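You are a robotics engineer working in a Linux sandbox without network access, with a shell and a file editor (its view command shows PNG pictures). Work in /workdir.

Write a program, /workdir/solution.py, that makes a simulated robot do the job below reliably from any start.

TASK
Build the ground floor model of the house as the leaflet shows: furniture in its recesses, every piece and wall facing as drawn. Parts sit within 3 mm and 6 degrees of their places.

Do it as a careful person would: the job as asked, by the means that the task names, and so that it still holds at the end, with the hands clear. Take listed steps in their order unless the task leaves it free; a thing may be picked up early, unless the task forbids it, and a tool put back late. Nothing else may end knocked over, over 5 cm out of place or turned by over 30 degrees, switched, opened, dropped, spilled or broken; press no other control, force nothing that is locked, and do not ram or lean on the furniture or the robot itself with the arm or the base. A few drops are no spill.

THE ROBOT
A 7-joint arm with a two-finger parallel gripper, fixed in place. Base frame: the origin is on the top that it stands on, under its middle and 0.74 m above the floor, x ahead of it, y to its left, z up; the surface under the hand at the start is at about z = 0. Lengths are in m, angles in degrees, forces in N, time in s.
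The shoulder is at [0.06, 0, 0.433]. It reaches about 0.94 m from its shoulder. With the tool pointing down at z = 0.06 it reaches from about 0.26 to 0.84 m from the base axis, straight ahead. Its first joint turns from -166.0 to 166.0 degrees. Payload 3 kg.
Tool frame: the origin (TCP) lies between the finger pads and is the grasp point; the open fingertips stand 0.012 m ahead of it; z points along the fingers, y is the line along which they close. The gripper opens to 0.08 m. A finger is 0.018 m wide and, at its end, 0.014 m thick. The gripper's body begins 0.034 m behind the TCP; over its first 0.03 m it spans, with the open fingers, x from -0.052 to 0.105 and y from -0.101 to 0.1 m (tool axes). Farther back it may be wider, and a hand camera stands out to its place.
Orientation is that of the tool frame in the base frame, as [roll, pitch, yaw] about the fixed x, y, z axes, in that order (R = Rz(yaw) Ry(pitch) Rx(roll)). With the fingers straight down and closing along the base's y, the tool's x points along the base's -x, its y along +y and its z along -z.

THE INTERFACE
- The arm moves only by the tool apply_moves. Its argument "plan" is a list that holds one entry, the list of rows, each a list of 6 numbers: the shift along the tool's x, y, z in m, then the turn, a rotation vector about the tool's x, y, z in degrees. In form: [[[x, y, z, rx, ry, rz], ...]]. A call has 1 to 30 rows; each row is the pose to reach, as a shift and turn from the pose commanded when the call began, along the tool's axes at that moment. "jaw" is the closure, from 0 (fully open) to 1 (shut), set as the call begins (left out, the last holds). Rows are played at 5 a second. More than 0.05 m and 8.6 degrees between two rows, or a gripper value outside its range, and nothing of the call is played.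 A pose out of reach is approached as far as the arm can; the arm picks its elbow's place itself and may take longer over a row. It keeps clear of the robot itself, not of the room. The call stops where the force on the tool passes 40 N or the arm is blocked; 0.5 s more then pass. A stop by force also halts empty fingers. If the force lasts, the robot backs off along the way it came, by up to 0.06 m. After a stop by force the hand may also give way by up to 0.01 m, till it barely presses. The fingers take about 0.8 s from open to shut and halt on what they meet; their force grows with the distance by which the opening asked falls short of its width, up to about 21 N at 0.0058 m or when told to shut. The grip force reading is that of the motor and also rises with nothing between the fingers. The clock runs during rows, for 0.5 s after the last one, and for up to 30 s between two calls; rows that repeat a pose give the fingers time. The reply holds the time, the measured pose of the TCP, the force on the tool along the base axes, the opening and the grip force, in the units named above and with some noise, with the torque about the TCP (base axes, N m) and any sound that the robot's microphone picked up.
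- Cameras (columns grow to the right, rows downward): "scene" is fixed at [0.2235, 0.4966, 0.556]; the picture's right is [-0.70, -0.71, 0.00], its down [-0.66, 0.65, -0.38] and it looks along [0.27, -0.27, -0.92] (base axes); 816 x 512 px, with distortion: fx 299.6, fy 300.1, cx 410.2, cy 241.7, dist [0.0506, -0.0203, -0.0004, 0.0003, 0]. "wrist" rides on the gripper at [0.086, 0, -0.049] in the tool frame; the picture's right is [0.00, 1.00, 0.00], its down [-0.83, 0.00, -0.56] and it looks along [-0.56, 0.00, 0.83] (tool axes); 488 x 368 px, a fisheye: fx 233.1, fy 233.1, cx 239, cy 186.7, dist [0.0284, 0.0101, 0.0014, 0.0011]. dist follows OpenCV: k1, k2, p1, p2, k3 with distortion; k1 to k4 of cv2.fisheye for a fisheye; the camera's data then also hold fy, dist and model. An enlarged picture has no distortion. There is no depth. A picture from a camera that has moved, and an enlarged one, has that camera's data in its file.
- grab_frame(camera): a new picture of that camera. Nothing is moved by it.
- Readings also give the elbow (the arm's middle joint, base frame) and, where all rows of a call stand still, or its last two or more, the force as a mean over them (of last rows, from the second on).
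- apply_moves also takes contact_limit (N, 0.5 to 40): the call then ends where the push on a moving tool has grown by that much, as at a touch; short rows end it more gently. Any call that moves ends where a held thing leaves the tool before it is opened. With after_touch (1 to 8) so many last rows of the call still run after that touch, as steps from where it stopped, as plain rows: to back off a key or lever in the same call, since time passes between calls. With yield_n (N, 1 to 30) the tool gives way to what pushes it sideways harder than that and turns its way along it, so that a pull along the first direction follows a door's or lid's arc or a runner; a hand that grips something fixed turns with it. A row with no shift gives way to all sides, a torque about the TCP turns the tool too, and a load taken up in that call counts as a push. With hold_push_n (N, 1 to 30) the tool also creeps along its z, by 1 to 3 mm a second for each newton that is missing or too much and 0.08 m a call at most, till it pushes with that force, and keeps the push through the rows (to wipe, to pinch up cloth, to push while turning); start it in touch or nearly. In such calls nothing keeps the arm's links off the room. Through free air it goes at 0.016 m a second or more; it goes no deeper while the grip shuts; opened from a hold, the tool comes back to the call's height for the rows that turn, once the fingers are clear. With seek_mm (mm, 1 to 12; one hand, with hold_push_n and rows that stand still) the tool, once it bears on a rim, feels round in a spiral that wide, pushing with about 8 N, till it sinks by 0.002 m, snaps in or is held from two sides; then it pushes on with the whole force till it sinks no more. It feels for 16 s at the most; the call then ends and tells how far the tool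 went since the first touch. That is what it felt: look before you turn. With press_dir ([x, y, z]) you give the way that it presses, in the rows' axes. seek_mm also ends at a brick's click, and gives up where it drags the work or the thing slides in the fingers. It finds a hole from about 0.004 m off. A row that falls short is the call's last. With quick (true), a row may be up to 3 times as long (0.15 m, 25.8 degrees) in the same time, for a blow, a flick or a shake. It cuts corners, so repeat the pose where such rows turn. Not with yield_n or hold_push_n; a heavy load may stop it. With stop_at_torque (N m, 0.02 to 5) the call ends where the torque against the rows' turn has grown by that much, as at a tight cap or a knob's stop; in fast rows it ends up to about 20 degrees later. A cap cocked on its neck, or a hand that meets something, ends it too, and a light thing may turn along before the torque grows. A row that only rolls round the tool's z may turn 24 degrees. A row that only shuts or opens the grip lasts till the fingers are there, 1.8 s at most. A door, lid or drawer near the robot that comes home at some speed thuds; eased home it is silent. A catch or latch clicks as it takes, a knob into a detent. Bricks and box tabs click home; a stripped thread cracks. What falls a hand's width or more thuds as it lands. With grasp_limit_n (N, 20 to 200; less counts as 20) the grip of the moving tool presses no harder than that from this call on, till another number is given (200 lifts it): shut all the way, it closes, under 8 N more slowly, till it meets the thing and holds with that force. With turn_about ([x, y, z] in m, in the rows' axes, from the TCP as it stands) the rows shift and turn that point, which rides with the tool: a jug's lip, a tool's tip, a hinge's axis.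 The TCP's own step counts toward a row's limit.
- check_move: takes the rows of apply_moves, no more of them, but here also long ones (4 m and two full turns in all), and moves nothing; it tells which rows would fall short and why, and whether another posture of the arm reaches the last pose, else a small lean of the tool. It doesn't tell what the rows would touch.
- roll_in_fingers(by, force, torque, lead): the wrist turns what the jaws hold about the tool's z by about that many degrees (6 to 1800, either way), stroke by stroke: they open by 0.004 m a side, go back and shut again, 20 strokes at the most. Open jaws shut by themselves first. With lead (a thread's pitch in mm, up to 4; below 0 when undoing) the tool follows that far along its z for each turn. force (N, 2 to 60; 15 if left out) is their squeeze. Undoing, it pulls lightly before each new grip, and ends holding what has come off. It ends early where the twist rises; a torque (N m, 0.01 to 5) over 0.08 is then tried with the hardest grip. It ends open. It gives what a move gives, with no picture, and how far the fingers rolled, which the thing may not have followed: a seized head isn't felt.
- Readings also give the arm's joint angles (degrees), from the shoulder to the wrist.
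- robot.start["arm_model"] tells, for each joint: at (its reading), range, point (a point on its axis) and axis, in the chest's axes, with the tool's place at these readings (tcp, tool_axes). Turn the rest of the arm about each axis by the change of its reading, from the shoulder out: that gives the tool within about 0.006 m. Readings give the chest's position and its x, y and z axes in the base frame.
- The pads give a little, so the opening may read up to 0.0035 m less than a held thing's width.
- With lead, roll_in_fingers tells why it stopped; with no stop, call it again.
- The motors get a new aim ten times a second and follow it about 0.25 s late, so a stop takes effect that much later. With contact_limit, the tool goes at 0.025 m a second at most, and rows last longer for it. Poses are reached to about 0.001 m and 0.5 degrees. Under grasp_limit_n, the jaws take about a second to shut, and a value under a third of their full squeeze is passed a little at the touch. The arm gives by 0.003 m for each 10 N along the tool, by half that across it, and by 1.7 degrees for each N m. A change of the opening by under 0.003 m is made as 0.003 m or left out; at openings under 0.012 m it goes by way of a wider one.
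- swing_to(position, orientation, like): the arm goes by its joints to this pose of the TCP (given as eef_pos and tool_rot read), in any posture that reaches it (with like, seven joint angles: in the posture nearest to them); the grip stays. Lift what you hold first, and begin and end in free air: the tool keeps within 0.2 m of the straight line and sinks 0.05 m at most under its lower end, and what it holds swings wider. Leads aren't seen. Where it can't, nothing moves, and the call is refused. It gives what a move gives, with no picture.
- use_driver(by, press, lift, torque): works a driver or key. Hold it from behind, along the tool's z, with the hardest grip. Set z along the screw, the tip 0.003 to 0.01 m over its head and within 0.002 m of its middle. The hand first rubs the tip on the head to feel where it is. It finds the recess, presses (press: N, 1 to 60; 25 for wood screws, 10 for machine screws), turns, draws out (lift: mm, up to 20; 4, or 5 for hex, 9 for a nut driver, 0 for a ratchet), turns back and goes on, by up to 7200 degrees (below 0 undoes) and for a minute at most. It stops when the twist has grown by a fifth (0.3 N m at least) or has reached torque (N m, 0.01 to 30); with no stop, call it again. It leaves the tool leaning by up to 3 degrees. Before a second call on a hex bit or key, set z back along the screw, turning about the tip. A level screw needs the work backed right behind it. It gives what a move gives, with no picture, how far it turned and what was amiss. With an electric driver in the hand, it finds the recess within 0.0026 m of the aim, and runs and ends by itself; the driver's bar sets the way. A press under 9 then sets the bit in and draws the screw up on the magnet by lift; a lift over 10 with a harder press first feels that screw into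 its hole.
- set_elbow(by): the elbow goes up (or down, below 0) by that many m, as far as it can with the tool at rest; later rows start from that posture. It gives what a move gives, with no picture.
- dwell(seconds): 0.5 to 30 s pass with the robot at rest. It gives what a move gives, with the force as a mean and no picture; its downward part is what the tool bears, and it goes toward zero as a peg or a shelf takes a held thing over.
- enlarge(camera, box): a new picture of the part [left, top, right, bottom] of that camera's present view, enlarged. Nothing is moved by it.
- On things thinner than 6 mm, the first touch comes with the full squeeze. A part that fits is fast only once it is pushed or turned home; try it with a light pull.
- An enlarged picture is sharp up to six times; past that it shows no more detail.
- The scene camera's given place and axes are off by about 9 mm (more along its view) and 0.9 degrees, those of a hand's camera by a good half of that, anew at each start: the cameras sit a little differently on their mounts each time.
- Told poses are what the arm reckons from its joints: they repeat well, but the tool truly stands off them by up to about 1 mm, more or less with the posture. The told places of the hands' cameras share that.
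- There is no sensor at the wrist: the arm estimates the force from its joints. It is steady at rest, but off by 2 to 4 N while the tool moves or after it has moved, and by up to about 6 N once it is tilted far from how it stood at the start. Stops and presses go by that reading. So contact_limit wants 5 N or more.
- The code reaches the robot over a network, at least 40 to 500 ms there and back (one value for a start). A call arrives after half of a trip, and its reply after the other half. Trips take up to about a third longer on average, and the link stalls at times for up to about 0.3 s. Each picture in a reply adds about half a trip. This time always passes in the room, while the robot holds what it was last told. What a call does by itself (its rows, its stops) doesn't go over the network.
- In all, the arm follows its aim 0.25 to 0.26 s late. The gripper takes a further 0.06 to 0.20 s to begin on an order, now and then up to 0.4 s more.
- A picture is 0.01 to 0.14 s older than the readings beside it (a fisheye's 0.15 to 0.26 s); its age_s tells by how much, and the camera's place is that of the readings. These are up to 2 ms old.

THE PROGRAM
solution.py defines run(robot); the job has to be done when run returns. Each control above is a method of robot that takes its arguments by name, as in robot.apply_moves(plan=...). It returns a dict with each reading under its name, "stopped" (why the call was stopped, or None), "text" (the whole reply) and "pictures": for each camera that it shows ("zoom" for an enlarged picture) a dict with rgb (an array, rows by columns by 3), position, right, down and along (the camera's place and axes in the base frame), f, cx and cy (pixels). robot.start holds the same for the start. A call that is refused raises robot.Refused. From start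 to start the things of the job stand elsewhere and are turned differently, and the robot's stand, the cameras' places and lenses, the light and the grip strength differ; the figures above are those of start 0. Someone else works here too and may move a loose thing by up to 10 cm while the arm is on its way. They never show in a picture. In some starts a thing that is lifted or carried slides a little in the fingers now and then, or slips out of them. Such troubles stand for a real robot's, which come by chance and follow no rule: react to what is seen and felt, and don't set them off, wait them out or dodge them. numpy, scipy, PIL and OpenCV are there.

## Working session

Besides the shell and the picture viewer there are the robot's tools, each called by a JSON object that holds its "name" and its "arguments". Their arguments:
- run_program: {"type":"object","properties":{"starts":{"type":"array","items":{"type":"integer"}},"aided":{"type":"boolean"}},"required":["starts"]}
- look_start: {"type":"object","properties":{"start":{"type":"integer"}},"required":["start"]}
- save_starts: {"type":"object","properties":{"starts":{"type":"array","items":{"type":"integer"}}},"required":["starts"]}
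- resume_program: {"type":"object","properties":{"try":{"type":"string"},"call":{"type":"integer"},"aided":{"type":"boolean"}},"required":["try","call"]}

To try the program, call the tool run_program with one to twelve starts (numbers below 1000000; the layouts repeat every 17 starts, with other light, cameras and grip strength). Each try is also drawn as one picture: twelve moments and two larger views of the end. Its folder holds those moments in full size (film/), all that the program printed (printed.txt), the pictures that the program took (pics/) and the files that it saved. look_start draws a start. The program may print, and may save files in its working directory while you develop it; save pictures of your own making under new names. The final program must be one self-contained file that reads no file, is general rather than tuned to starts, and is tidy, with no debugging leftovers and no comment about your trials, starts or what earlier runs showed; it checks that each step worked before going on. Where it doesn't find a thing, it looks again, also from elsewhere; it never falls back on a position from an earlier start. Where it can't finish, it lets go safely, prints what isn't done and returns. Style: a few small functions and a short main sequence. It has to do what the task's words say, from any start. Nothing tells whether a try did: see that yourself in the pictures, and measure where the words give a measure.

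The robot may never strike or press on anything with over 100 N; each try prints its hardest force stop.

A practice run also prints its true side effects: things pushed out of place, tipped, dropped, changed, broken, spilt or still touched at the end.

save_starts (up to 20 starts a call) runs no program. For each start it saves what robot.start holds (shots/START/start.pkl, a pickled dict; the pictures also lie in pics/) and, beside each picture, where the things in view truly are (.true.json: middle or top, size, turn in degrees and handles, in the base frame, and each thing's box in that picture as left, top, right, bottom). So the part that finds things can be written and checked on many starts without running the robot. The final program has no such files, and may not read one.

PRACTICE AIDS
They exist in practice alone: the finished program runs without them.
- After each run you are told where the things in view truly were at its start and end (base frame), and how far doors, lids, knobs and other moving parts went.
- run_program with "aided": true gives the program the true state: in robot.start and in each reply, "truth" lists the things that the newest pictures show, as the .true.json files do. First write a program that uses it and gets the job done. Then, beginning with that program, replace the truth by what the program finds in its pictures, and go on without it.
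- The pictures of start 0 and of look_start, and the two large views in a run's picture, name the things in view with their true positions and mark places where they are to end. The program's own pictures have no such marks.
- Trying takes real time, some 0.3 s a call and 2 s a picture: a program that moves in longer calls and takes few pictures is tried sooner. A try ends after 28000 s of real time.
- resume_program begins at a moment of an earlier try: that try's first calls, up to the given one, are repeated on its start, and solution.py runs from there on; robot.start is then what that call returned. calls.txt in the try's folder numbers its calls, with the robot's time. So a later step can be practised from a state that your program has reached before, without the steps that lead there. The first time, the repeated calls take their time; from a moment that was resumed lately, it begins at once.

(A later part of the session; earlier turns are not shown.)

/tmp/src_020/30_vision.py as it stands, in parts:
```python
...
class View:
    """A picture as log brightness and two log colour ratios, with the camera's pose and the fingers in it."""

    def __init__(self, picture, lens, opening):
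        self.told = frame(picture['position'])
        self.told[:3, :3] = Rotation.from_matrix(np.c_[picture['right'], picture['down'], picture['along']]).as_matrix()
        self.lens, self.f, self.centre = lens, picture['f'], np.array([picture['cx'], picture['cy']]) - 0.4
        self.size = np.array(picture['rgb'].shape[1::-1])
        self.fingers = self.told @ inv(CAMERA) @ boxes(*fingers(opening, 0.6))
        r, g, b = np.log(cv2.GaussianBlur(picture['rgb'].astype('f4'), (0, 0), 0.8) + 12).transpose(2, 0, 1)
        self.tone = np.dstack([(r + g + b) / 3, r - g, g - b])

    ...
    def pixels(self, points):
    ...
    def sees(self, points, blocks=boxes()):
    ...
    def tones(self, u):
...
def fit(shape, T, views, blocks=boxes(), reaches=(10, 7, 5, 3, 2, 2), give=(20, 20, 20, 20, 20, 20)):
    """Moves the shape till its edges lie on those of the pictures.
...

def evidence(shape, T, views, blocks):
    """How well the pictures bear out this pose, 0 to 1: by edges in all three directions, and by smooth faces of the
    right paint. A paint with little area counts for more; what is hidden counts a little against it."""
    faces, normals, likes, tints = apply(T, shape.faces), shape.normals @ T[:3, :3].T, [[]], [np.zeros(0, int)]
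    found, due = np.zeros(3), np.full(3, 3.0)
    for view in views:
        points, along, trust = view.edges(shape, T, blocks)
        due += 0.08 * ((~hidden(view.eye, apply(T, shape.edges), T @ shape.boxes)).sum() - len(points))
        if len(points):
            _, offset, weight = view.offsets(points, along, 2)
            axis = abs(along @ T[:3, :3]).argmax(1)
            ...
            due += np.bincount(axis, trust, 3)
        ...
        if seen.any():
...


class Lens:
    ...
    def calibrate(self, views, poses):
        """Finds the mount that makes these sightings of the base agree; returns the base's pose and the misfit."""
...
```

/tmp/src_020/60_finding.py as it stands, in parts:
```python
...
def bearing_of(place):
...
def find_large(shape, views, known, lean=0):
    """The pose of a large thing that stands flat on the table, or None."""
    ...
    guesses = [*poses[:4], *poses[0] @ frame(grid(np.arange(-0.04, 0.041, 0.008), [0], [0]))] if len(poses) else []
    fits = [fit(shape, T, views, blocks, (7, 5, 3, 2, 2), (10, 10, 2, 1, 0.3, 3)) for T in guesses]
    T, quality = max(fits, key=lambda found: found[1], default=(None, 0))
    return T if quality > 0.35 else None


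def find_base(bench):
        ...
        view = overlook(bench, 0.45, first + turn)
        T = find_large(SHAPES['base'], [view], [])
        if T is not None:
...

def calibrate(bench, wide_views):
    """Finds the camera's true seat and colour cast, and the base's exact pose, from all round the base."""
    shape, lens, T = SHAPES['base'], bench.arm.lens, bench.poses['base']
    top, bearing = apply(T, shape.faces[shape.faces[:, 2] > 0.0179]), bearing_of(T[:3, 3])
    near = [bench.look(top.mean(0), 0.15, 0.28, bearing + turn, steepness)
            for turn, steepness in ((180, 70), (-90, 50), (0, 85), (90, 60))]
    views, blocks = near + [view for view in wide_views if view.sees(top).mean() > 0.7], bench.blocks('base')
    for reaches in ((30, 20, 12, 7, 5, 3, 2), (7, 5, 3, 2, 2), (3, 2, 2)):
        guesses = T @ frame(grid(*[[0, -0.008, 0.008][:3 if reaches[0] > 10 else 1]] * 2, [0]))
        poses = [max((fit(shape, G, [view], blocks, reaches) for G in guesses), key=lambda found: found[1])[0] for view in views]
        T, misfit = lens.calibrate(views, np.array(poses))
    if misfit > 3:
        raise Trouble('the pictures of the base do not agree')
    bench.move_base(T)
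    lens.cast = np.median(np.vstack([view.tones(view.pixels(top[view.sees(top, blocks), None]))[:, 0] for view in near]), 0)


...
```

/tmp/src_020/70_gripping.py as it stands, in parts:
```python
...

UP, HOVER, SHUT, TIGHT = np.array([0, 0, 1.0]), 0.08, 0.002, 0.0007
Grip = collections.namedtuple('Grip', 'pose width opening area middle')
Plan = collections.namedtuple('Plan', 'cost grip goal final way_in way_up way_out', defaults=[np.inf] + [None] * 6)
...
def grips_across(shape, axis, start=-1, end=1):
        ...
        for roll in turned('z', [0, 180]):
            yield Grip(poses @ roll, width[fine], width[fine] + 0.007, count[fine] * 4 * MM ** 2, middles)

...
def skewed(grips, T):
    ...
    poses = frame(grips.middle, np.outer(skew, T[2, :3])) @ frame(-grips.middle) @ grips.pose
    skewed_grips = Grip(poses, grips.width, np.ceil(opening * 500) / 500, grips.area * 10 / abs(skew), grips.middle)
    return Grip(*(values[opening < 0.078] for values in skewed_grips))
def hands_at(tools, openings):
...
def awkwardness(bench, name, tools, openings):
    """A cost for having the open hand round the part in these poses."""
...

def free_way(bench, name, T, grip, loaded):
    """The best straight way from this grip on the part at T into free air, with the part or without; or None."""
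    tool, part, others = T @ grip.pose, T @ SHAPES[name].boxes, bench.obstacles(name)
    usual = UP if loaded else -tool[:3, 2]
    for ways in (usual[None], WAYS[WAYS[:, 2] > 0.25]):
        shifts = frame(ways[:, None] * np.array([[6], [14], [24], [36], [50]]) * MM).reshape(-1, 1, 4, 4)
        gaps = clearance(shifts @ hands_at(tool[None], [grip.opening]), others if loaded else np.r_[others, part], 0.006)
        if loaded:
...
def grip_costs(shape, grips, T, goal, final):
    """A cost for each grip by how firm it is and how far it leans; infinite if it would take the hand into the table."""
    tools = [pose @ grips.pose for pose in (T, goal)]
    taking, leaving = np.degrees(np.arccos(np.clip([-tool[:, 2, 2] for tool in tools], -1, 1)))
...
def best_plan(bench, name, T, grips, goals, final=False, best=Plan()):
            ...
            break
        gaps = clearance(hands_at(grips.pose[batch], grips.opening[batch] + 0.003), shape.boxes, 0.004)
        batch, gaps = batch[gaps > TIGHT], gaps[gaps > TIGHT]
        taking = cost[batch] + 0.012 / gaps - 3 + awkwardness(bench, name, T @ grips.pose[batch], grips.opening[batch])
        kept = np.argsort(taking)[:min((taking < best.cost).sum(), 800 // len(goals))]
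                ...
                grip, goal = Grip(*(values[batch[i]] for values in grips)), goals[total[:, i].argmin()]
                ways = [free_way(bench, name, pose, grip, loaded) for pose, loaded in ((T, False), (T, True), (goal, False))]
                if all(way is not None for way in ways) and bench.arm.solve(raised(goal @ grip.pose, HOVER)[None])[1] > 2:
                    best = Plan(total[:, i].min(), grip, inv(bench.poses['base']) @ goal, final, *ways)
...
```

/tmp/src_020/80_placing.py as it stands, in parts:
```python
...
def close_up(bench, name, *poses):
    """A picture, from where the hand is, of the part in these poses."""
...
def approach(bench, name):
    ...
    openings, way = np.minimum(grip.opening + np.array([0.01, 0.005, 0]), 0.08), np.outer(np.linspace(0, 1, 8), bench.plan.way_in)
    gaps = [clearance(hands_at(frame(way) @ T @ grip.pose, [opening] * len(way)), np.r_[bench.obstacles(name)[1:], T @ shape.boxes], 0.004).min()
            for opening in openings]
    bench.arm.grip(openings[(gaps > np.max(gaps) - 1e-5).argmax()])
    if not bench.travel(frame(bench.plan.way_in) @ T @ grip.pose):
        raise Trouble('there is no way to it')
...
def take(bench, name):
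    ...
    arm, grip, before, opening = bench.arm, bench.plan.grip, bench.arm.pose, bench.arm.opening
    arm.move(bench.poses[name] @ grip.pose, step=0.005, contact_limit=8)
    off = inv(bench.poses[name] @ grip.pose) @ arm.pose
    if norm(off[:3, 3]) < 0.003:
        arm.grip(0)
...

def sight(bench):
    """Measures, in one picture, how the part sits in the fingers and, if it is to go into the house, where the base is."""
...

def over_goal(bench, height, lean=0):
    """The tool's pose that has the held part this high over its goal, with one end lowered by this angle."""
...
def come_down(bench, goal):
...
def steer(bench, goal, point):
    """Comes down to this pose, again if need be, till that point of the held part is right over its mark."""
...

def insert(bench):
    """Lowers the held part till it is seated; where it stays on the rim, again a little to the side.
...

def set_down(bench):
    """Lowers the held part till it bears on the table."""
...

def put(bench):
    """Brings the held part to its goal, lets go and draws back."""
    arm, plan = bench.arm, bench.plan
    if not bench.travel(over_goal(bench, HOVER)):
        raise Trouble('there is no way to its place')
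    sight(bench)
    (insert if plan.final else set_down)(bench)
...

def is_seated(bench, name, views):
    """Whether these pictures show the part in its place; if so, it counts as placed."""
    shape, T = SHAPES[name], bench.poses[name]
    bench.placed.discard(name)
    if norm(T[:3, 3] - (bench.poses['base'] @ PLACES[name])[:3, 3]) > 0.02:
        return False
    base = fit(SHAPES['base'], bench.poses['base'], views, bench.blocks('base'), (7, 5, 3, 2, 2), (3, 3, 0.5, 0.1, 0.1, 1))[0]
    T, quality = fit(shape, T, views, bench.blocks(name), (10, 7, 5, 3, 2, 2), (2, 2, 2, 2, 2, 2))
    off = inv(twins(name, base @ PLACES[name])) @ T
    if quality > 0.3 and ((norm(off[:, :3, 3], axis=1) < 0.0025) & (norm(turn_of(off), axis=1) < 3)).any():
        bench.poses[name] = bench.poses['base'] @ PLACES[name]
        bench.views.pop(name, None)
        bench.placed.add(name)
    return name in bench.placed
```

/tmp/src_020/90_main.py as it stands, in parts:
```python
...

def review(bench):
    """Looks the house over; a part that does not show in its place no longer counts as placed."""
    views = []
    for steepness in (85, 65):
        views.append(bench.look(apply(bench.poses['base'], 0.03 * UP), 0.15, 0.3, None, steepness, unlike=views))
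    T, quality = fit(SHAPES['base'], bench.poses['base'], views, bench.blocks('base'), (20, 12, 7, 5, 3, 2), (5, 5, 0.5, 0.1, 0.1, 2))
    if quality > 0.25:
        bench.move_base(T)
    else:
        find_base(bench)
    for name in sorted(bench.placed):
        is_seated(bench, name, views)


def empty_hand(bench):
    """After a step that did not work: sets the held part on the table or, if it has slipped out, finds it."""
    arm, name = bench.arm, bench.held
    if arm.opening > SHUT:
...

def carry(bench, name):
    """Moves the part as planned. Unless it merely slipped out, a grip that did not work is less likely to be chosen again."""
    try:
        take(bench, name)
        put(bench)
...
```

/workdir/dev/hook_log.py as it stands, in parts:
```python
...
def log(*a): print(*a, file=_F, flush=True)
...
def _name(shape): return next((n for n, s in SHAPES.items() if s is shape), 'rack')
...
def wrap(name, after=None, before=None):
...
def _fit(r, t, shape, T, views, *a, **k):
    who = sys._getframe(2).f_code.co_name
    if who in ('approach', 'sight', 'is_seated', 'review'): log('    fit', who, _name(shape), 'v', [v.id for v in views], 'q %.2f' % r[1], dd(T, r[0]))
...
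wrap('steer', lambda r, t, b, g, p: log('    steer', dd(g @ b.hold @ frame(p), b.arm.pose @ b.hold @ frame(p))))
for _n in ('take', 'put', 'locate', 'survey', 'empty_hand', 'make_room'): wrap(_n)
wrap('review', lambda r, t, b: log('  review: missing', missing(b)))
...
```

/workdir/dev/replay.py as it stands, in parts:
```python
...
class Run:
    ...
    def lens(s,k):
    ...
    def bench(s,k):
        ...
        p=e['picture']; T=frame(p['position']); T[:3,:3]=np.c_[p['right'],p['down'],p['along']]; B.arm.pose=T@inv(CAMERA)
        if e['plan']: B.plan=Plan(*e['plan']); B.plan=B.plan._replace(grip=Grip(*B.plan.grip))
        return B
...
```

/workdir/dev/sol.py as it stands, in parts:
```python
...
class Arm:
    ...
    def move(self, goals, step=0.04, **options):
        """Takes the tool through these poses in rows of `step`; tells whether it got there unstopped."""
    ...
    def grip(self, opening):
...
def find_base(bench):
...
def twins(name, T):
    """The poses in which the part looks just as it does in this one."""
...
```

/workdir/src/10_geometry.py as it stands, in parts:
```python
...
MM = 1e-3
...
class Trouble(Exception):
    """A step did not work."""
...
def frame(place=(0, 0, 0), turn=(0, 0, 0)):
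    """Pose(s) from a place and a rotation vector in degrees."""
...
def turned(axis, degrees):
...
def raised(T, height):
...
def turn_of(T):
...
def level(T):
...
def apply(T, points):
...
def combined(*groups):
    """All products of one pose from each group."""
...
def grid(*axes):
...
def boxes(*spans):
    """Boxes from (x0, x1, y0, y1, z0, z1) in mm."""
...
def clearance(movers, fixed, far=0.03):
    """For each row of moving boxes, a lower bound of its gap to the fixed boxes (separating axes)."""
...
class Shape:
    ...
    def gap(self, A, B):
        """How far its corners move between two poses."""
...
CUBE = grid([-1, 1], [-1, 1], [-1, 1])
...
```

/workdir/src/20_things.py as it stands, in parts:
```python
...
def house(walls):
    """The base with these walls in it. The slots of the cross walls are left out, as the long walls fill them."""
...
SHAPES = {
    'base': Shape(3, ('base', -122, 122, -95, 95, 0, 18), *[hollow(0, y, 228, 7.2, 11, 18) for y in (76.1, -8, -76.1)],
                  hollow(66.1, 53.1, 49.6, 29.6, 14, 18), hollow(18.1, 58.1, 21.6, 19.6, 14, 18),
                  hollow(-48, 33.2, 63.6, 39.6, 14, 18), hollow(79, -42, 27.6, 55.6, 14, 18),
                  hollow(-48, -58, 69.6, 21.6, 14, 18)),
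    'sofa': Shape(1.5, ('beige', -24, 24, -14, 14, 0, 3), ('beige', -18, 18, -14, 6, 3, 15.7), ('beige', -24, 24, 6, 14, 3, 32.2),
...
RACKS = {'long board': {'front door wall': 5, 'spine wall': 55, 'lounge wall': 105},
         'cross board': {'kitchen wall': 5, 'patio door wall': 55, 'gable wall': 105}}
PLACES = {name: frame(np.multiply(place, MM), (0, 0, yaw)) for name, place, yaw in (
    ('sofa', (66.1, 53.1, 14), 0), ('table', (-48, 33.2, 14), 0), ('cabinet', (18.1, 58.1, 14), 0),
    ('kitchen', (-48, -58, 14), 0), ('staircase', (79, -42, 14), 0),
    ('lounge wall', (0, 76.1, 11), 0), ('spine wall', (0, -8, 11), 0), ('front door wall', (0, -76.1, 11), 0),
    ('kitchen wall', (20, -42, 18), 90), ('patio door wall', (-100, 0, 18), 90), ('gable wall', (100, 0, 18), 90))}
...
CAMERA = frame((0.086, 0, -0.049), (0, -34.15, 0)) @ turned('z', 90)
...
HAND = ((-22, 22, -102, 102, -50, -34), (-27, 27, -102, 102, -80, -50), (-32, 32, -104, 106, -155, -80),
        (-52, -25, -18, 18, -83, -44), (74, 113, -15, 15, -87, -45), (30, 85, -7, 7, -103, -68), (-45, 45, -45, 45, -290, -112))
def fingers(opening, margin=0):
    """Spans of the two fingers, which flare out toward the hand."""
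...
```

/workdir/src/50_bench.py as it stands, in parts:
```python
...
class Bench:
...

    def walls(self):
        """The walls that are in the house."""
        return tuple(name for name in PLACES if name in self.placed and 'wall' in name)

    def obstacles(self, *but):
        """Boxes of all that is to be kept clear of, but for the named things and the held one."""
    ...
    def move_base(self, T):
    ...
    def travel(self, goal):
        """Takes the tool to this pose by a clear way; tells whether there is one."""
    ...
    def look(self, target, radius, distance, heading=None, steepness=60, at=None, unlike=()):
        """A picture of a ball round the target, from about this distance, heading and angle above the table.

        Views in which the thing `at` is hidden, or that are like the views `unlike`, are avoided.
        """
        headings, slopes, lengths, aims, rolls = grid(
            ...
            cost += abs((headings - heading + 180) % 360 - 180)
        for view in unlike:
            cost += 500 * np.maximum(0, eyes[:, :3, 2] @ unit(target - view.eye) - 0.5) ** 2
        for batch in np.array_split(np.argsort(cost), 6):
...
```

View /workdir/pics/a.png

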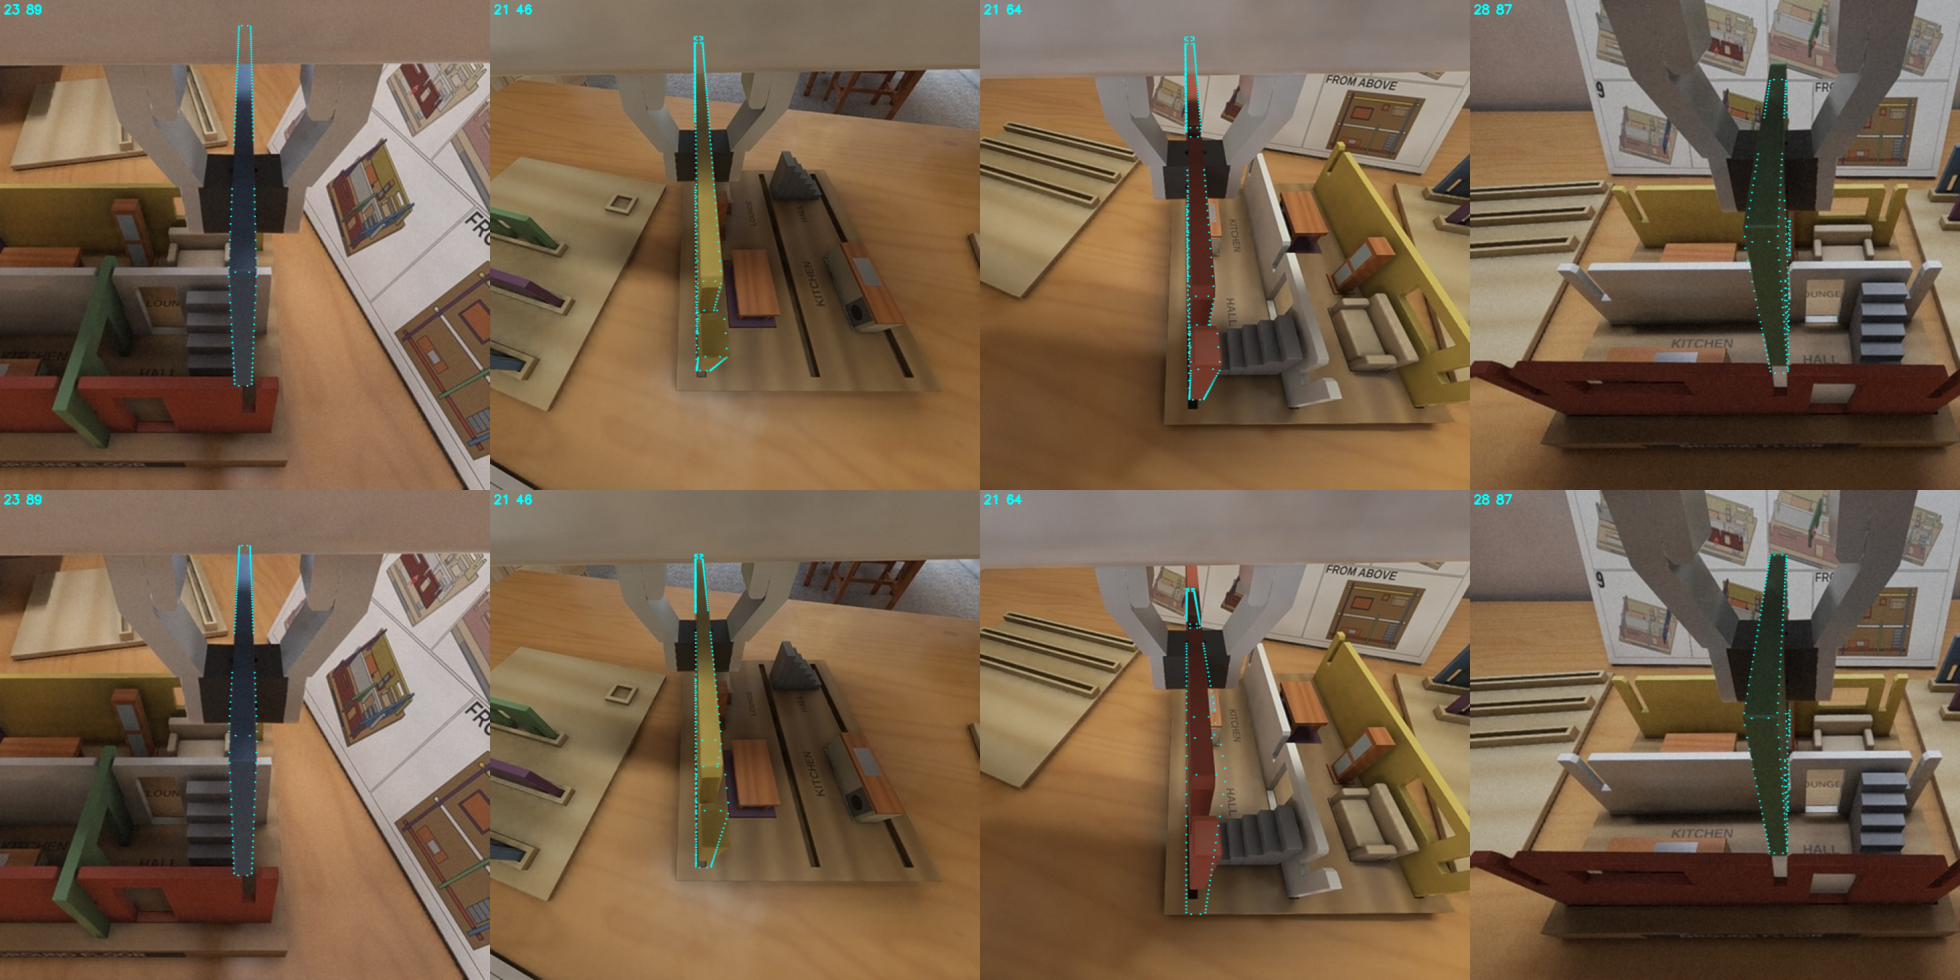

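```bash
cd /workdir && python3 - <<'E'
def sub(f,a,b,c=1):
    s=open(f).read(); assert s.count(a)>=1,(f,a); open(f,'w').write(s.replace(a,b) if c==0 else s.replace(a,b,c))
sub('src/30_vision.py','boxes(*fingers(opening, 0.6))','boxes(HAND[0], *fingers(opening, 0.6))')
sub('src/30_vision.py','self.fingers','self.hand',0)
sub('src/30_vision.py',"and the fingers in it","and the hand in it")
E
./build log; grep -n "\.fingers" dev/*.py src/*.py | grep -v "^dev/sol" | head; (OMP_NUM_THREADS=1 timeout 550 python3 /tmp/t3.py 0 > /tmp/o0 2>&1 & OMP_NUM_THREADS=1 timeout 550 python3 /tmp/t3.py 1 > /tmp/o1 2>&1; wait); cat /tmp/o0 /tmp/o1; python3 /tmp/t4.py
```

```text
19 32 cabinet F q 0.42 ev 0.12 | byq 0.75 ev 0.32 [ -0.4   0.4 -17.4   0.5   2.1   0.1] | byev 0.32 [ -0.4   0.4 -17.4   0.5   2.1   0.1] 2s
19 33 cabinet P q 0.56 ev 0.22 | byq 0.83 ev 0.39 [ 7.8  0.5 -7.6  0.7 -6.7  0.2] | byev 0.39 [ 7.8  0.5 -7.6  0.7 -6.7  0.2] 2s
19 49 cabinet P q 0.41 ev 0.11 | byq 0.53 ev 0.15 [ 0.4 -7.5 -2.1 -7.2 -0.1 -1.8] | byev 0.15 [ 0.4 -7.5 -2.1 -7.2 -0.1 -1.8] 2s
19 59 cabinet P q 0.21 ev 0.04 | byq 0.39 ev 0.06 [-1.4  1.7  5.1  8.8  0.5  3.4] | byev 0.08 [  1.1 -29.4   3.8 -23.6   0.1 -10.4] 2s
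19 60 cabinet P q 0.14 ev 0.02 | byq 0.33 ev 0.01 [ -4.3 -20.9  11.  -24.1   0.   -9.9] | byev 0.08 [  6.3  20.1 -14.3  21.8   0.5  10.1] 2s
19 64 cabinet P q 0.28 ev 0.08 | byq 0.55 ev 0.04 [  0.6 -16.3  -2.8 -14.8  -0.2  -3.9] | byev 0.12 [ 0.1  0.1  0.3 -0.  -0.7 -0.2] 2s
19 35 q pct [13.8 35.8 64.9 73.  83.7] ev [ 2.3 10.8 23.1 30.7 45. ]
23 30 q pct [64.8 66.7 70.6 74.2 80.7] ev [29.3 31.7 33.3 38.9 48.6]
28 87 kitchen wall F q 0.48 ev 0.20 | byq 0.73 ev 0.35 [ 3.   0.1  2.7  0.3 -1.3 -0.2] | byev 0.35 [ 1.8  0.   2.8  0.2 -0.9 -0.1] 2s
28 33 q pct [24.9 63.4 67.2 71.2 76.3] ev [12.  19.8 21.6 24.9 34.9]
21 28 q pct [66.6 68.5 70.5 75.  80.8] ev [21.5 26.2 29.5 34.2 52.5]
26 26 q pct [64.2 66.2 69.4 73.8 81. ] ev [32.3 33.7 36.1 38.2 57. ]
41 52 staircase F q 0.59 ev 0.30 | byq 0.83 ev 0.45 [ 0.2 -1.8  1.  -2.1 -0.2  0.1] | byev 0.45 [ 0.2 -1.8  1.  -2.1 -0.2  0.1] 3s
41 27 q pct [58.7 66.8 70.4 79.5 85.2] ev [23.  27.  30.2 32.8 40.5]
```

View /workdir/pics/a.png

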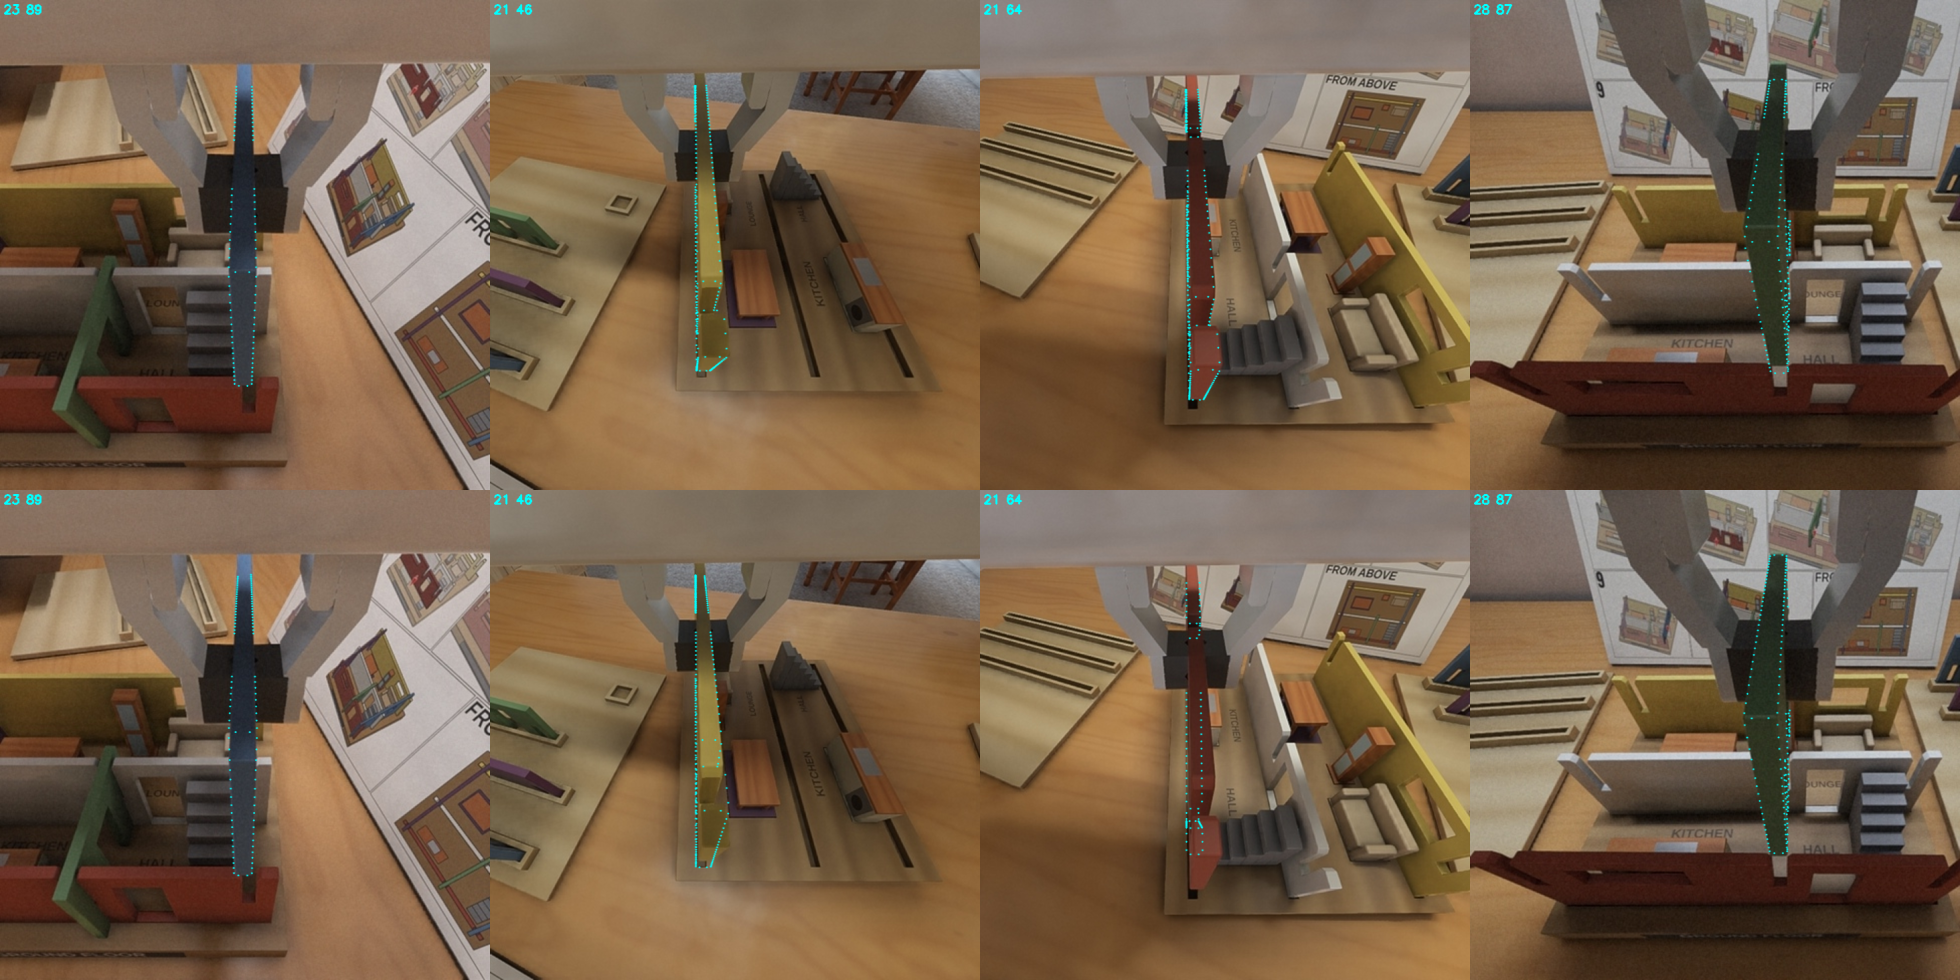

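```bash
cd /workdir && cat > /tmp/sub.py <<'E'
def sub(f,a,b,c=1):
    s=open('/workdir/src/'+f).read(); assert s.count(a)>=1,(f,a); open('/workdir/src/'+f,'w').write(s.replace(a,b) if c==0 else s.replace(a,b,c))
E
python3 - <<'E'
import sys; sys.path.insert(0,'/tmp')
from sub import sub
sub('30_vision.py','''def evidence(shape''','''def best_fit(shape, guesses, *how):
    return max((fit(shape, T, *how) for T in guesses), key=lambda found: found[1], default=(None, 0))


def evidence(shape''')
sub('50_bench.py','''    def walls(self):
        """The walls that are in the house."""
        return tuple(name for name in PLACES if name in self.placed and 'wall' in name)
''','''    def house(self):
        """The shape of the base with the walls that are in it, and the boxes of all else."""
        walls = tuple(name for name in PLACES if name in self.placed and 'wall' in name)
        return house(walls), self.blocks('base', *walls)
''')
sub('50_bench.py','''        Views in which the thing `at` is hidden, or that are like the views `unlike`, are avoided.
''','''        Views in which the thing `at` is hidden or, if a wall, end on, or that are like the views `unlike`, are avoided.
''')
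sub('50_bench.py','''        for view in unlike:
''','''        if at and 'wall' in at:
            cost += 150 * (eyes[:, :3, 2] @ self.poses[at][:3, 0]) ** 2
        for view in unlike:
''')
sub('60_finding.py','''    fits = [fit(shape, T, views, blocks, (7, 5, 3, 2, 2), (10, 10, 2, 1, 0.3, 3)) for T in guesses]
    T, quality = max(fits, key=lambda found: found[1], default=(None, 0))
''','''    T, quality = best_fit(shape, guesses, views, blocks, (7, 5, 3, 2, 2), (10, 10, 2, 1, 0.3, 3))
''')
sub('60_finding.py',"find_large(SHAPES['base'], [view], [])","find_large(bench.house()[0], [view], [])")
sub('60_finding.py','''    shape, lens, T = SHAPES['base'], bench.arm.lens, bench.poses['base']
    top, bearing = apply(T, shape.faces[shape.faces[:, 2] > 0.0179]), bearing_of(T[:3, 3])
''','''    (shape, blocks), lens, T = bench.house(), bench.arm.lens, bench.poses['base']
    top, bearing = apply(T, shape.faces[abs(shape.faces[:, 2] - 0.018) < 1e-4]), bearing_of(T[:3, 3])
''')
sub('60_finding.py','''    views, blocks = near + [view for view in wide_views if view.sees(top).mean() > 0.7], bench.blocks('base')
''','''    views = near + [view for view in wide_views if view.sees(top).mean() > 0.7]
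''')
sub('60_finding.py','''        poses = [max((fit(shape, G, [view], blocks, reaches) for G in guesses), key=lambda found: found[1])[0] for view in views]
        T, misfit = lens.calibrate(views, np.array(poses))
''','''        T, misfit = lens.calibrate(views, np.array([best_fit(shape, guesses, [view], blocks, reaches)[0] for view in views]))
''')
sub('60_finding.py','''    lens.cast = np.median(np.vstack([view.tones(view.pixels(top[view.sees(top, blocks), None]))[:, 0] for view in near]), 0)
''','''    tones = [view.tones(view.pixels(top[view.sees(top, bench.blocks('base')), None]))[:, 0] for view in near]
    lens.cast = np.median(np.vstack(tones), 0)
''')
# skewed grips
sub('70_gripping.py',"Grip = collections.namedtuple('Grip', 'pose width opening area middle')","# A grip's `entry` and `pose` are those of the tool, seen from the part, before and after the fingers have closed.\nGrip = collections.namedtuple('Grip', 'entry pose width opening area middle')")
sub('70_gripping.py',"yield Grip(poses @ roll, width[fine]","yield Grip(*[poses @ roll] * 2, width[fine]")
sub('70_gripping.py',"Grip(poses, grips.width, np.ceil(opening * 500) / 500, grips.area * 10 / abs(skew), grips.middle)","grips._replace(entry=poses, opening=np.ceil(opening * 500) / 500, area=grips.area * 4 / abs(skew))")
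sub('70_gripping.py','''def free_way(bench, name, T, grip, loaded):
    """The best straight way from this grip on the part at T into free air, with the part or without; or None."""
    tool, part, others = T @ grip.pose, T @ SHAPES[name].boxes, bench.obstacles(name)
''','''def free_way(bench, name, T, tool, opening, loaded):
    """The best straight way for the tool from the part at T into free air, with the part or without; or None."""
    part, others = T @ SHAPES[name].boxes, bench.obstacles(name)
''')
sub('70_gripping.py',"hands_at(tool[None], [grip.opening])","hands_at(tool[None], [opening])")
sub('70_gripping.py',"tools = [pose @ grips.pose for pose in (T, goal)]","tools = T @ grips.entry, goal @ grips.pose")
sub('70_gripping.py',"gaps = clearance(hands_at(grips.pose[batch], grips.opening[batch] + 0.003)","gaps = clearance(hands_at(grips.entry[batch], grips.opening[batch] + 0.003)")
sub('70_gripping.py',"awkwardness(bench, name, T @ grips.pose[batch], grips.opening[batch])","awkwardness(bench, name, T @ grips.entry[batch], grips.opening[batch])")
sub('70_gripping.py','''                ways = [free_way(bench, name, pose, grip, loaded) for pose, loaded in ((T, False), (T, True), (goal, False))]
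''','''                ways = [free_way(bench, name, pose, pose @ tool, grip.opening, loaded)
                        for pose, tool, loaded in ((T, grip.entry, False), (T, grip.entry, True), (goal, grip.pose, False))]
''')
sub('80_placing.py',"hands_at(frame(way) @ T @ grip.pose,","hands_at(frame(way) @ T @ grip.entry,")
sub('80_placing.py',"bench.travel(frame(bench.plan.way_in) @ T @ grip.pose)","bench.travel(frame(bench.plan.way_in) @ T @ grip.entry)")
sub('80_placing.py','''    arm.move(bench.poses[name] @ grip.pose, step=0.005, contact_limit=8)
    off = inv(bench.poses[name] @ grip.pose) @ arm.pose
''','''    arm.move(bench.poses[name] @ grip.entry, step=0.005, contact_limit=8)
    off = inv(bench.poses[name] @ grip.entry) @ arm.pose
''')
s=open('/workdir/src/80_placing.py').read()
a=s.index('def sight(bench)'); b=s.index('def over_goal')
s=s[:a]+'''def fit_held(bench, view):
    """Measures how the part sits in the fingers, where it may have slid."""
    arm, shape = bench.arm, SHAPES[bench.held]
    how = [view], bench.blocks(bench.held), (14, 10, 7, 5, 3, 2, 2)
    give = np.r_[1, 1, 1, np.where(abs(bench.hold[1, :3]) > 0.7, 1, 0.3)]
    T, quality = fit(shape, arm.pose @ bench.hold, *how, give)
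    if quality < 0.62:
        slides = combined(frame(grid([-5, 0, 5], [0], [-5, 0, 5, 10, 15]) * MM), turned('y', np.arange(-24, 25, 8)))
        slid = best_fit(shape, arm.pose @ slides @ bench.hold, *how, 3 * give)
        T, quality = slid if slid[1] > quality + 0.08 else (T, quality)
    if quality > 0.3:
        bench.hold = inv(arm.pose) @ T
    elif bench.plan.final:
        raise Trouble('it has slid in the fingers')


def sight(bench):
    """Measures, in one picture, the held part and, if it is to go into the house, the base."""
    if bench.arm.opening < SHUT:
        raise Trouble('the hand is empty')
    view = close_up(bench, bench.held, bench.arm.pose @ bench.hold, bench.poses['base'] @ bench.plan.goal)
    fit_held(bench, view)
    if bench.plan.final:
        shape, blocks = bench.house() if bench.held in RACKS['cross board'] else (SHAPES['base'], bench.blocks('base'))
        T, quality = fit(shape, level(bench.poses['base']), [view], blocks, (10, 7, 5, 3, 2, 2), (3, 3, 0.1, 0.02, 0.02, 1))
        if quality < 0.3:
            raise Trouble('the base has moved')
        bench.move_base(T)


'''+s[b:]
a=s.index('def insert(bench)'); b=s.index('def set_down')
s=s[:a]+'''def push_home(bench, aside):
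    """Lowers the held part into its place, aiming this far to the side of it."""
    arm, depth = bench.arm, depth_of(bench.held)
    steer(bench, aside @ over_goal(bench, depth + 0.002), np.zeros(3))
    arm.move(raised(arm.pose, -depth - 0.004), step=0.0015, contact_limit=6)


def slide_home(bench, aside, end):
    """Dips one end of a long wall into the groove, slides it up to the groove's end, and lets the groove guide the rest."""
    arm, outward = bench.arm, end * bench.poses['base'][:3, 0]
    steer(bench, frame(-0.002 * outward) @ aside @ over_goal(bench, 0.012, LEAN * end), np.array([0.113 * end, 0, 0]))
    if arm.move(raised(arm.pose, -0.0055), step=0.0015, contact_limit=6):
        arm.move(frame(0.0032 * outward) @ arm.pose, step=0.001)
        straight = raised(arm.pose @ bench.hold @ turned('y', -LEAN * end), -0.003) @ inv(bench.hold)
        arm.move([straight, raised(straight, -0.0055)], step=0.0015, contact_limit=6)


def insert(bench):
    """Lowers the held part till it is seated; where it stays on the rim, again a little to the side."""
    arm, depth, base = bench.arm, depth_of(bench.held), bench.poses['base']
    end = np.sign((inv(bench.hold) @ CAMERA)[0, 3]) * (bench.held in RACKS['long board'])
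    for x, y in ((0, 0), (1, 0), (-1, 0), (0, 1), (0, -1), (1, 1), (-1, -1), (1, -1), (-1, 1), (2, 0), (-2, 0)):
        come_down(bench, over_goal(bench, depth + 0.005 + 0.003 * abs(end), LEAN * end))
        sight(bench)
        if SHAPES['base'].gap(base, bench.poses['base']) > 0.008:
            raise Trouble('the base has moved')
        aside = frame((bench.poses['base'] @ bench.plan.goal)[:3, :2] @ [x, y] * 0.9 * MM)
        slide_home(bench, aside, end) if end else push_home(bench, aside)
        if arm.pose[2, 3] < over_goal(bench, min(0.7 * depth, 0.0033))[2, 3]:
            return
        arm.move(raised(arm.pose, 0.008), step=0.004)
    raise Trouble('it does not go in')


'''+s[b:]
open('/workdir/src/80_placing.py','w').write(s)
E
grep -n "def steer" -A12 src/80_placing.py
```

```text
98:def steer(bench, goal, point):
99-    """Comes down to this pose, again if need be, till that point of the held part is right over its mark."""
100-    arm, tip = bench.arm, apply(bench.hold, point)
101-    come_down(bench, raised(goal, 0.002))
102-    for allowed in (0.3, 0.35, 0.4, 0.5):
103-        way = frame(apply(goal, tip) - apply(arm.pose, tip))
104-        arm.move([raised(way @ arm.pose, 0.003), way @ arm.pose])
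105-        if norm((apply(goal, tip) - apply(arm.pose, tip))[:2]) < allowed * MM:
106-            return
107-
108-
109-def push_home(bench, aside):
110-    """Lowers the held part into its place, aiming this far to the side of it."""
```

```bash
cd /workdir && python3 - <<'E'
import sys; sys.path.insert(0,'/tmp')
from sub import sub
sub('80_placing.py','''def push_home(bench, aside):
    """Lowers the held part into its place, aiming this far to the side of it."""
    arm, depth = bench.arm, depth_of(bench.held)
    steer(bench, aside @ over_goal(bench, depth + 0.002), np.zeros(3))
    arm.move(raised(arm.pose, -depth - 0.004), step=0.0015, contact_limit=6)
''','''def push_home(bench, aside, depth):
    """Lowers the held part into its place, aiming this far to the side of it."""
    steer(bench, aside @ over_goal(bench, depth + 0.002), np.zeros(3))
    bench.arm.move(raised(bench.arm.pose, -depth - 0.004), step=0.0015, contact_limit=6)
''')
sub('80_placing.py','''    arm, depth, base = bench.arm, depth_of(bench.held), bench.poses['base']
    end = np.sign((inv(bench.hold) @ CAMERA)[0, 3]) * (bench.held in RACKS['long board'])
''','''    arm, name, base = bench.arm, bench.held, bench.poses['base']
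    depth = 0.028 if name in RACKS['cross board'] else SHAPES['base'].size[2] - PLACES[name][2, 3]
    end = np.sign((inv(bench.hold) @ CAMERA)[0, 3]) * (name in RACKS['long board'])
''')
sub('80_placing.py','''        slide_home(bench, aside, end) if end else push_home(bench, aside)
''','''        if end:
            slide_home(bench, aside, end)
        else:
            push_home(bench, aside, depth)
''')
sub('70_gripping.py','UP, HOVER, SHUT, TIGHT = np.array([0, 0, 1.0]), 0.08, 0.002, 0.0007','UP, HOVER, SHUT, TIGHT, LEAN = np.array([0, 0, 1.0]), 0.08, 0.002, 0.0007, 1.5')
s=open('/workdir/src/80_placing.py').read()
a=s.index('def is_seated')
s=s[:a]+'''def is_seated(bench, name, views):
    """Whether these pictures show the part in its place; if so, it counts as placed."""
    shape, T = SHAPES[name], bench.poses[name]
    bench.placed.discard(name)
    if norm(T[:3, 3] - (bench.poses['base'] @ PLACES[name])[:3, 3]) > 0.02:
        return False
    base = fit(SHAPES['base'], bench.poses['base'], views, bench.blocks('base'), (7, 5, 3, 2, 2), (3, 3, 0.5, 0.1, 0.1, 1))[0]
    guesses = [T] + [raised(T, 0.0035) @ turned('y', lean) for lean in (-2, 2) if 'wall' in name]
    T, quality = best_fit(shape, guesses, views, bench.blocks(name), (10, 7, 5, 3, 2, 2), (2, 2, 2, 2, 2, 2))
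    off, corners = inv(twins(name, base @ PLACES[name])) @ T, apply(shape.hull[0], CUBE)
    off = off[norm(turn_of(off), axis=1).argmin()]
    if quality > 0.3 and norm(off[:3, 3]) < 0.0025 and norm(turn_of(off)) < 3 and abs(apply(off, corners) - corners)[:, 2].max() < 0.0028:
        bench.poses[name] = bench.poses['base'] @ PLACES[name]
        bench.views.pop(name, None)
        bench.placed.add(name)
    return name in bench.placed
'''
open('/workdir/src/80_placing.py','w').write(s)
s=open('/workdir/src/90_main.py').read()
a=s.index('def review'); b=s.index('def empty_hand')
s=s[:a]+'''def review(bench):
    """Looks the house over; a part that does not show in its place no longer counts as placed."""
    for last in (False, True):
        views, (shape, blocks) = [], bench.house()
        for steepness in (85, 65):
            views.append(bench.look(apply(bench.poses['base'], 0.03 * UP), 0.15, 0.3, None, steepness, unlike=views))
        guesses = bench.poses['base'] @ frame(grid(*[[0, -0.006, 0.006]] * 2, [0]))
        T, quality = best_fit(shape, guesses, views, blocks, (14, 10, 7, 5, 3, 2), (5, 5, 0.5, 0.1, 0.1, 2))
        if quality > 0.6 or last:
            break
        find_base(bench)
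    bench.move_base(T)
    for name in sorted(bench.placed):
        is_seated(bench, name, views)


'''+s[b:]
open('/workdir/src/90_main.py','w').write(s)
sub('90_main.py','''        put(bench)
    except Trouble:
        if bench.arm.opening > SHUT or not bench.held:
''','''        put(bench)
        if bench.plan.final:
            check(bench, name)
    except Trouble:
        if bench.arm.opening > SHUT or not bench.held:
''')
sub('90_main.py','''    carry(bench, name)
    if bench.plan.final:
        is_seated(bench, name, [close_up(bench, name, bench.poses[name])])
''','''    carry(bench, name)
''')
sub('90_main.py','''def carry(bench''','''def check(bench, name):
    """Makes sure that the part just let go of is seated; a wall is also seen from the side, where a raised end shows."""
    views = [close_up(bench, name, bench.poses[name])]
    if 'wall' in name:
        views.append(bench.look(apply(bench.poses[name], SHAPES[name].middle), 0.14, 0.28, None, 50, name))
    if not is_seated(bench, name, views):
        raise Trouble('it is not seated')


def carry(bench''')
E
sed -i "s/for _n in ('take', 'put', /for _n in ('check', 'take', 'put', /; s/who = sys._getframe(2).f_code.co_name/who = sys._getframe(2).f_code.co_name.replace('fit_held', 'sight')/" dev/hook_log.py
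cat >> dev/hook_log.py <<'E'
def _bf(r, t, shape, G, views, *a, **k):
    who = sys._getframe(2).f_code.co_name
    if who in ('fit_held', 'is_seated', 'review'): log('    fit best', who, _name(shape), 'v', [v.id for v in views], 'q %.2f' % r[1], dd(G[len(G) // 2 if who == 'fit_held' else 0], r[0]))
wrap('best_fit', _bf)
E
sed -i "s/B.plan=B.plan._replace(grip=Grip(\*B.plan.grip))/g=B.plan.grip; B.plan=B.plan._replace(grip=Grip(*(g if len(g)==6 else (g[0],*g))))/" dev/replay.py
./build log; cat > /tmp/t5.py <<'E'
import sys; sys.path.insert(0,'/workdir/dev')
from replay import *
np.set_printoptions(suppress=True,precision=1,linewidth=200)
def dd(A,B):
    d=inv(A)@B; return np.r_[d[:3,3]*1000,turn_of(d)].round(1)
for d in sorted(glob.glob('runs/018*')+glob.glob('runs/020*')):
    R=Run(d[5:])
    ks=[k for k,e in enumerate(R.V) if e['why']=='review']
    for k in ks[::2][:4]:
        B=R.bench(k); vs=[R.view(k),R.view(k+1)]; shape,blocks=B.house(); out=[]
        if R.start==28 and k>100: continue
        T,q=best_fit(shape,B.poses['base']@frame(grid(*[[0,-.006,.006]]*2,[0])),vs,blocks,(14,10,7,5,3,2),(5,5,.5,.1,.1,2)); B.move_base(T)
        base=fit(SHAPES['base'],B.poses['base'],vs,B.blocks('base'),(7,5,3,2,2),(3,3,.5,.1,.1,1))[0]
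        for name in sorted(B.placed):
            sh=SHAPES[name]; T=B.poses[name]
            G=[T]+[raised(T,.0035)@turned('y',l) for l in (-2,2) if 'wall' in name]
            T,qq=best_fit(sh,G,vs,B.blocks(name),(10,7,5,3,2,2),(2,)*6)
            off=inv(base@PLACES[name])@T; c=apply(sh.hull[0],CUBE)
            h=abs(apply(off,c)-c)[:,2].max()*1e3; n=norm(off[:3,3])*1e3; a=norm(turn_of(off))
            out.append('%s%s q%.2f %.1f/%.1f/%.1f'%('!!' if h>2 or n>2 or a>2.3 or qq<.4 else '',name[:3]+name[-1],qq,n,a,h))
        print(d[5:],k,'%.2f'%q,' '.join(o for o in out if o[0]=='!'),'| max h',max([float(o.split('/')[-1]) for o in out if o[0]!='!'],default=0))
E
python3 /tmp/t5.py
```

```text
018_start18 61 0.78  | max h 1.6
018_start18 103 0.72  | max h 1.8
018_start18 124 0.72  | max h 1.3
018_start24 45 0.78 !!sofa q0.76 1.8/1.9/2.0 | max h 1.6
018_start25 44 0.78  | max h 1.6
018_start25 65 0.74 !!sofa q0.69 2.0/0.9/2.1 | max h 1.1
018_start25 117 0.72 !!sofa q0.72 1.8/2.6/1.8 !!stae q0.72 1.9/0.6/2.1 | max h 1.4
018_start29 31 0.74  | max h 0
018_start29 82 0.74 !!sofa q0.70 1.8/2.0/2.1 | max h 1.9
018_start29 94 0.69 !!sofa q0.64 3.1/1.8/3.5 | max h 1.8
018_start29 109 0.70  | max h 2.0
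018_start47 88 0.73  | max h 1.2
020_start19 50 0.75  | max h 1.8
020_start19 73 0.75  | max h 1.5
020_start19 137 0.73  | max h 1.5
020_start21 72 0.74 !!sofa q0.67 1.8/3.0/2.0 !!stae q0.76 2.1/1.3/2.3 | max h 1.4
020_start21 96 0.75  | max h 1.6
020_start23 92 0.72 !!kitl q0.83 2.2/2.9/0.4 | max h 1.8
020_start26 90 0.74  | max h 1.2
020_start28 54 0.73  | max h 1.6
020_start41 95 0.78  | max h 1.7
```

```bash
cd /workdir && python3 - <<'E'
import sys; sys.path.insert(0,'/tmp')
from sub import sub
sub('80_placing.py','''    if quality > 0.3 and norm(off[:3, 3]) < 0.0025 and norm(turn_of(off)) < 3 and abs(apply(off, corners) - corners)[:, 2].max() < 0.0028:
''','''    rise = (apply(off, corners) - corners)[:, 2].max() * ('wall' in name)
    if quality > 0.3 and max(norm(off[:3, 3]), rise) < 0.0026 and norm(turn_of(off)) < 4:
''')
E
./build log; cat > /tmp/t6.py <<'E'
import sys; sys.path.insert(0,'/workdir/dev')
from replay import *
np.set_printoptions(suppress=True,precision=1,linewidth=200)
def dd(A,B):
    d=inv(A)@B; return np.r_[d[:3,3]*1000,turn_of(d)].round(1)
for d,ks in (('020_start28',(119,120,131,132,135,136,199,200)),('020_start21',(72,73,96,97)),('018_start47',(88,89))):
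    R=Run(d)
    for k in ks:
        B=R.bench(k); v=R.view(k); t=time.time(); T0=B.poses['base']
        T=find_large(B.house()[0],[v],[]); t=time.time()-t; T1=find_large(SHAPES['base'],[v],[])
        print(d,k,R.V[k]['why'],len(B.placed),None if T is None else dd(T0,T),None if T1 is None else dd(T0,T1),'%.0fs'%t,flush=True)
E
python3 /tmp/t6.py
```

```text
020_start28 119 find_again 10 None None 4s
020_start28 120 find_again 10 [39.2  2.8 -1.8 -0.7 -0.4 -0.1] None 1s
020_start28 131 review 10 [41.4 -0.7  0.5  0.6 -0.1 -0. ] [ 191.2  -97.2   -2.     0.2   -1.  -179.8] 2s
020_start28 132 review 10 [46.6  2.  -1.8 -1.1  0.2  0.5] None 2s
020_start28 135 find_again 1 None [42.9  0.9 -0.2 -0.3  0.1  0.1] 2s
020_start28 136 find_again 1 [116.   -0.1  -1.1   0.4  -0.3   0.2] None 1s
020_start28 199 review 1 None None 1s
020_start28 200 review 1 [40.9 -1.5  1.9  1.4  0.4  1.4] None 1s
020_start21 72 review 8 [-0.  -0.  -0.5 -0.  -0.1  0. ] [-0.3 -5.4  0.8  0.5  0.  -0.1] 3s
020_start21 73 review 8 [-0.3  0.   0.3  0.2 -0.1  0.1] [-172.3 -289.6   -2.5    0.2    0.  -113.1] 2s
020_start21 96 review 11 [-0.2 -0.3 -0.1 -0.2 -0.2  0. ] None 5s
020_start21 97 review 11 [-0.   0.4  0.1  0.1 -0.  -0.1] None 2s
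018_start47 88 review 11 [ 0.2 -0.3  0.2 -0.  -0.1  0.1] None 2s
018_start47 89 review 11 [-0.3 -0.1 -0.1 -0.2  0.1  0.1] [-300.7   22.1    3.2    0.1    0.    -5.6] 2s
```

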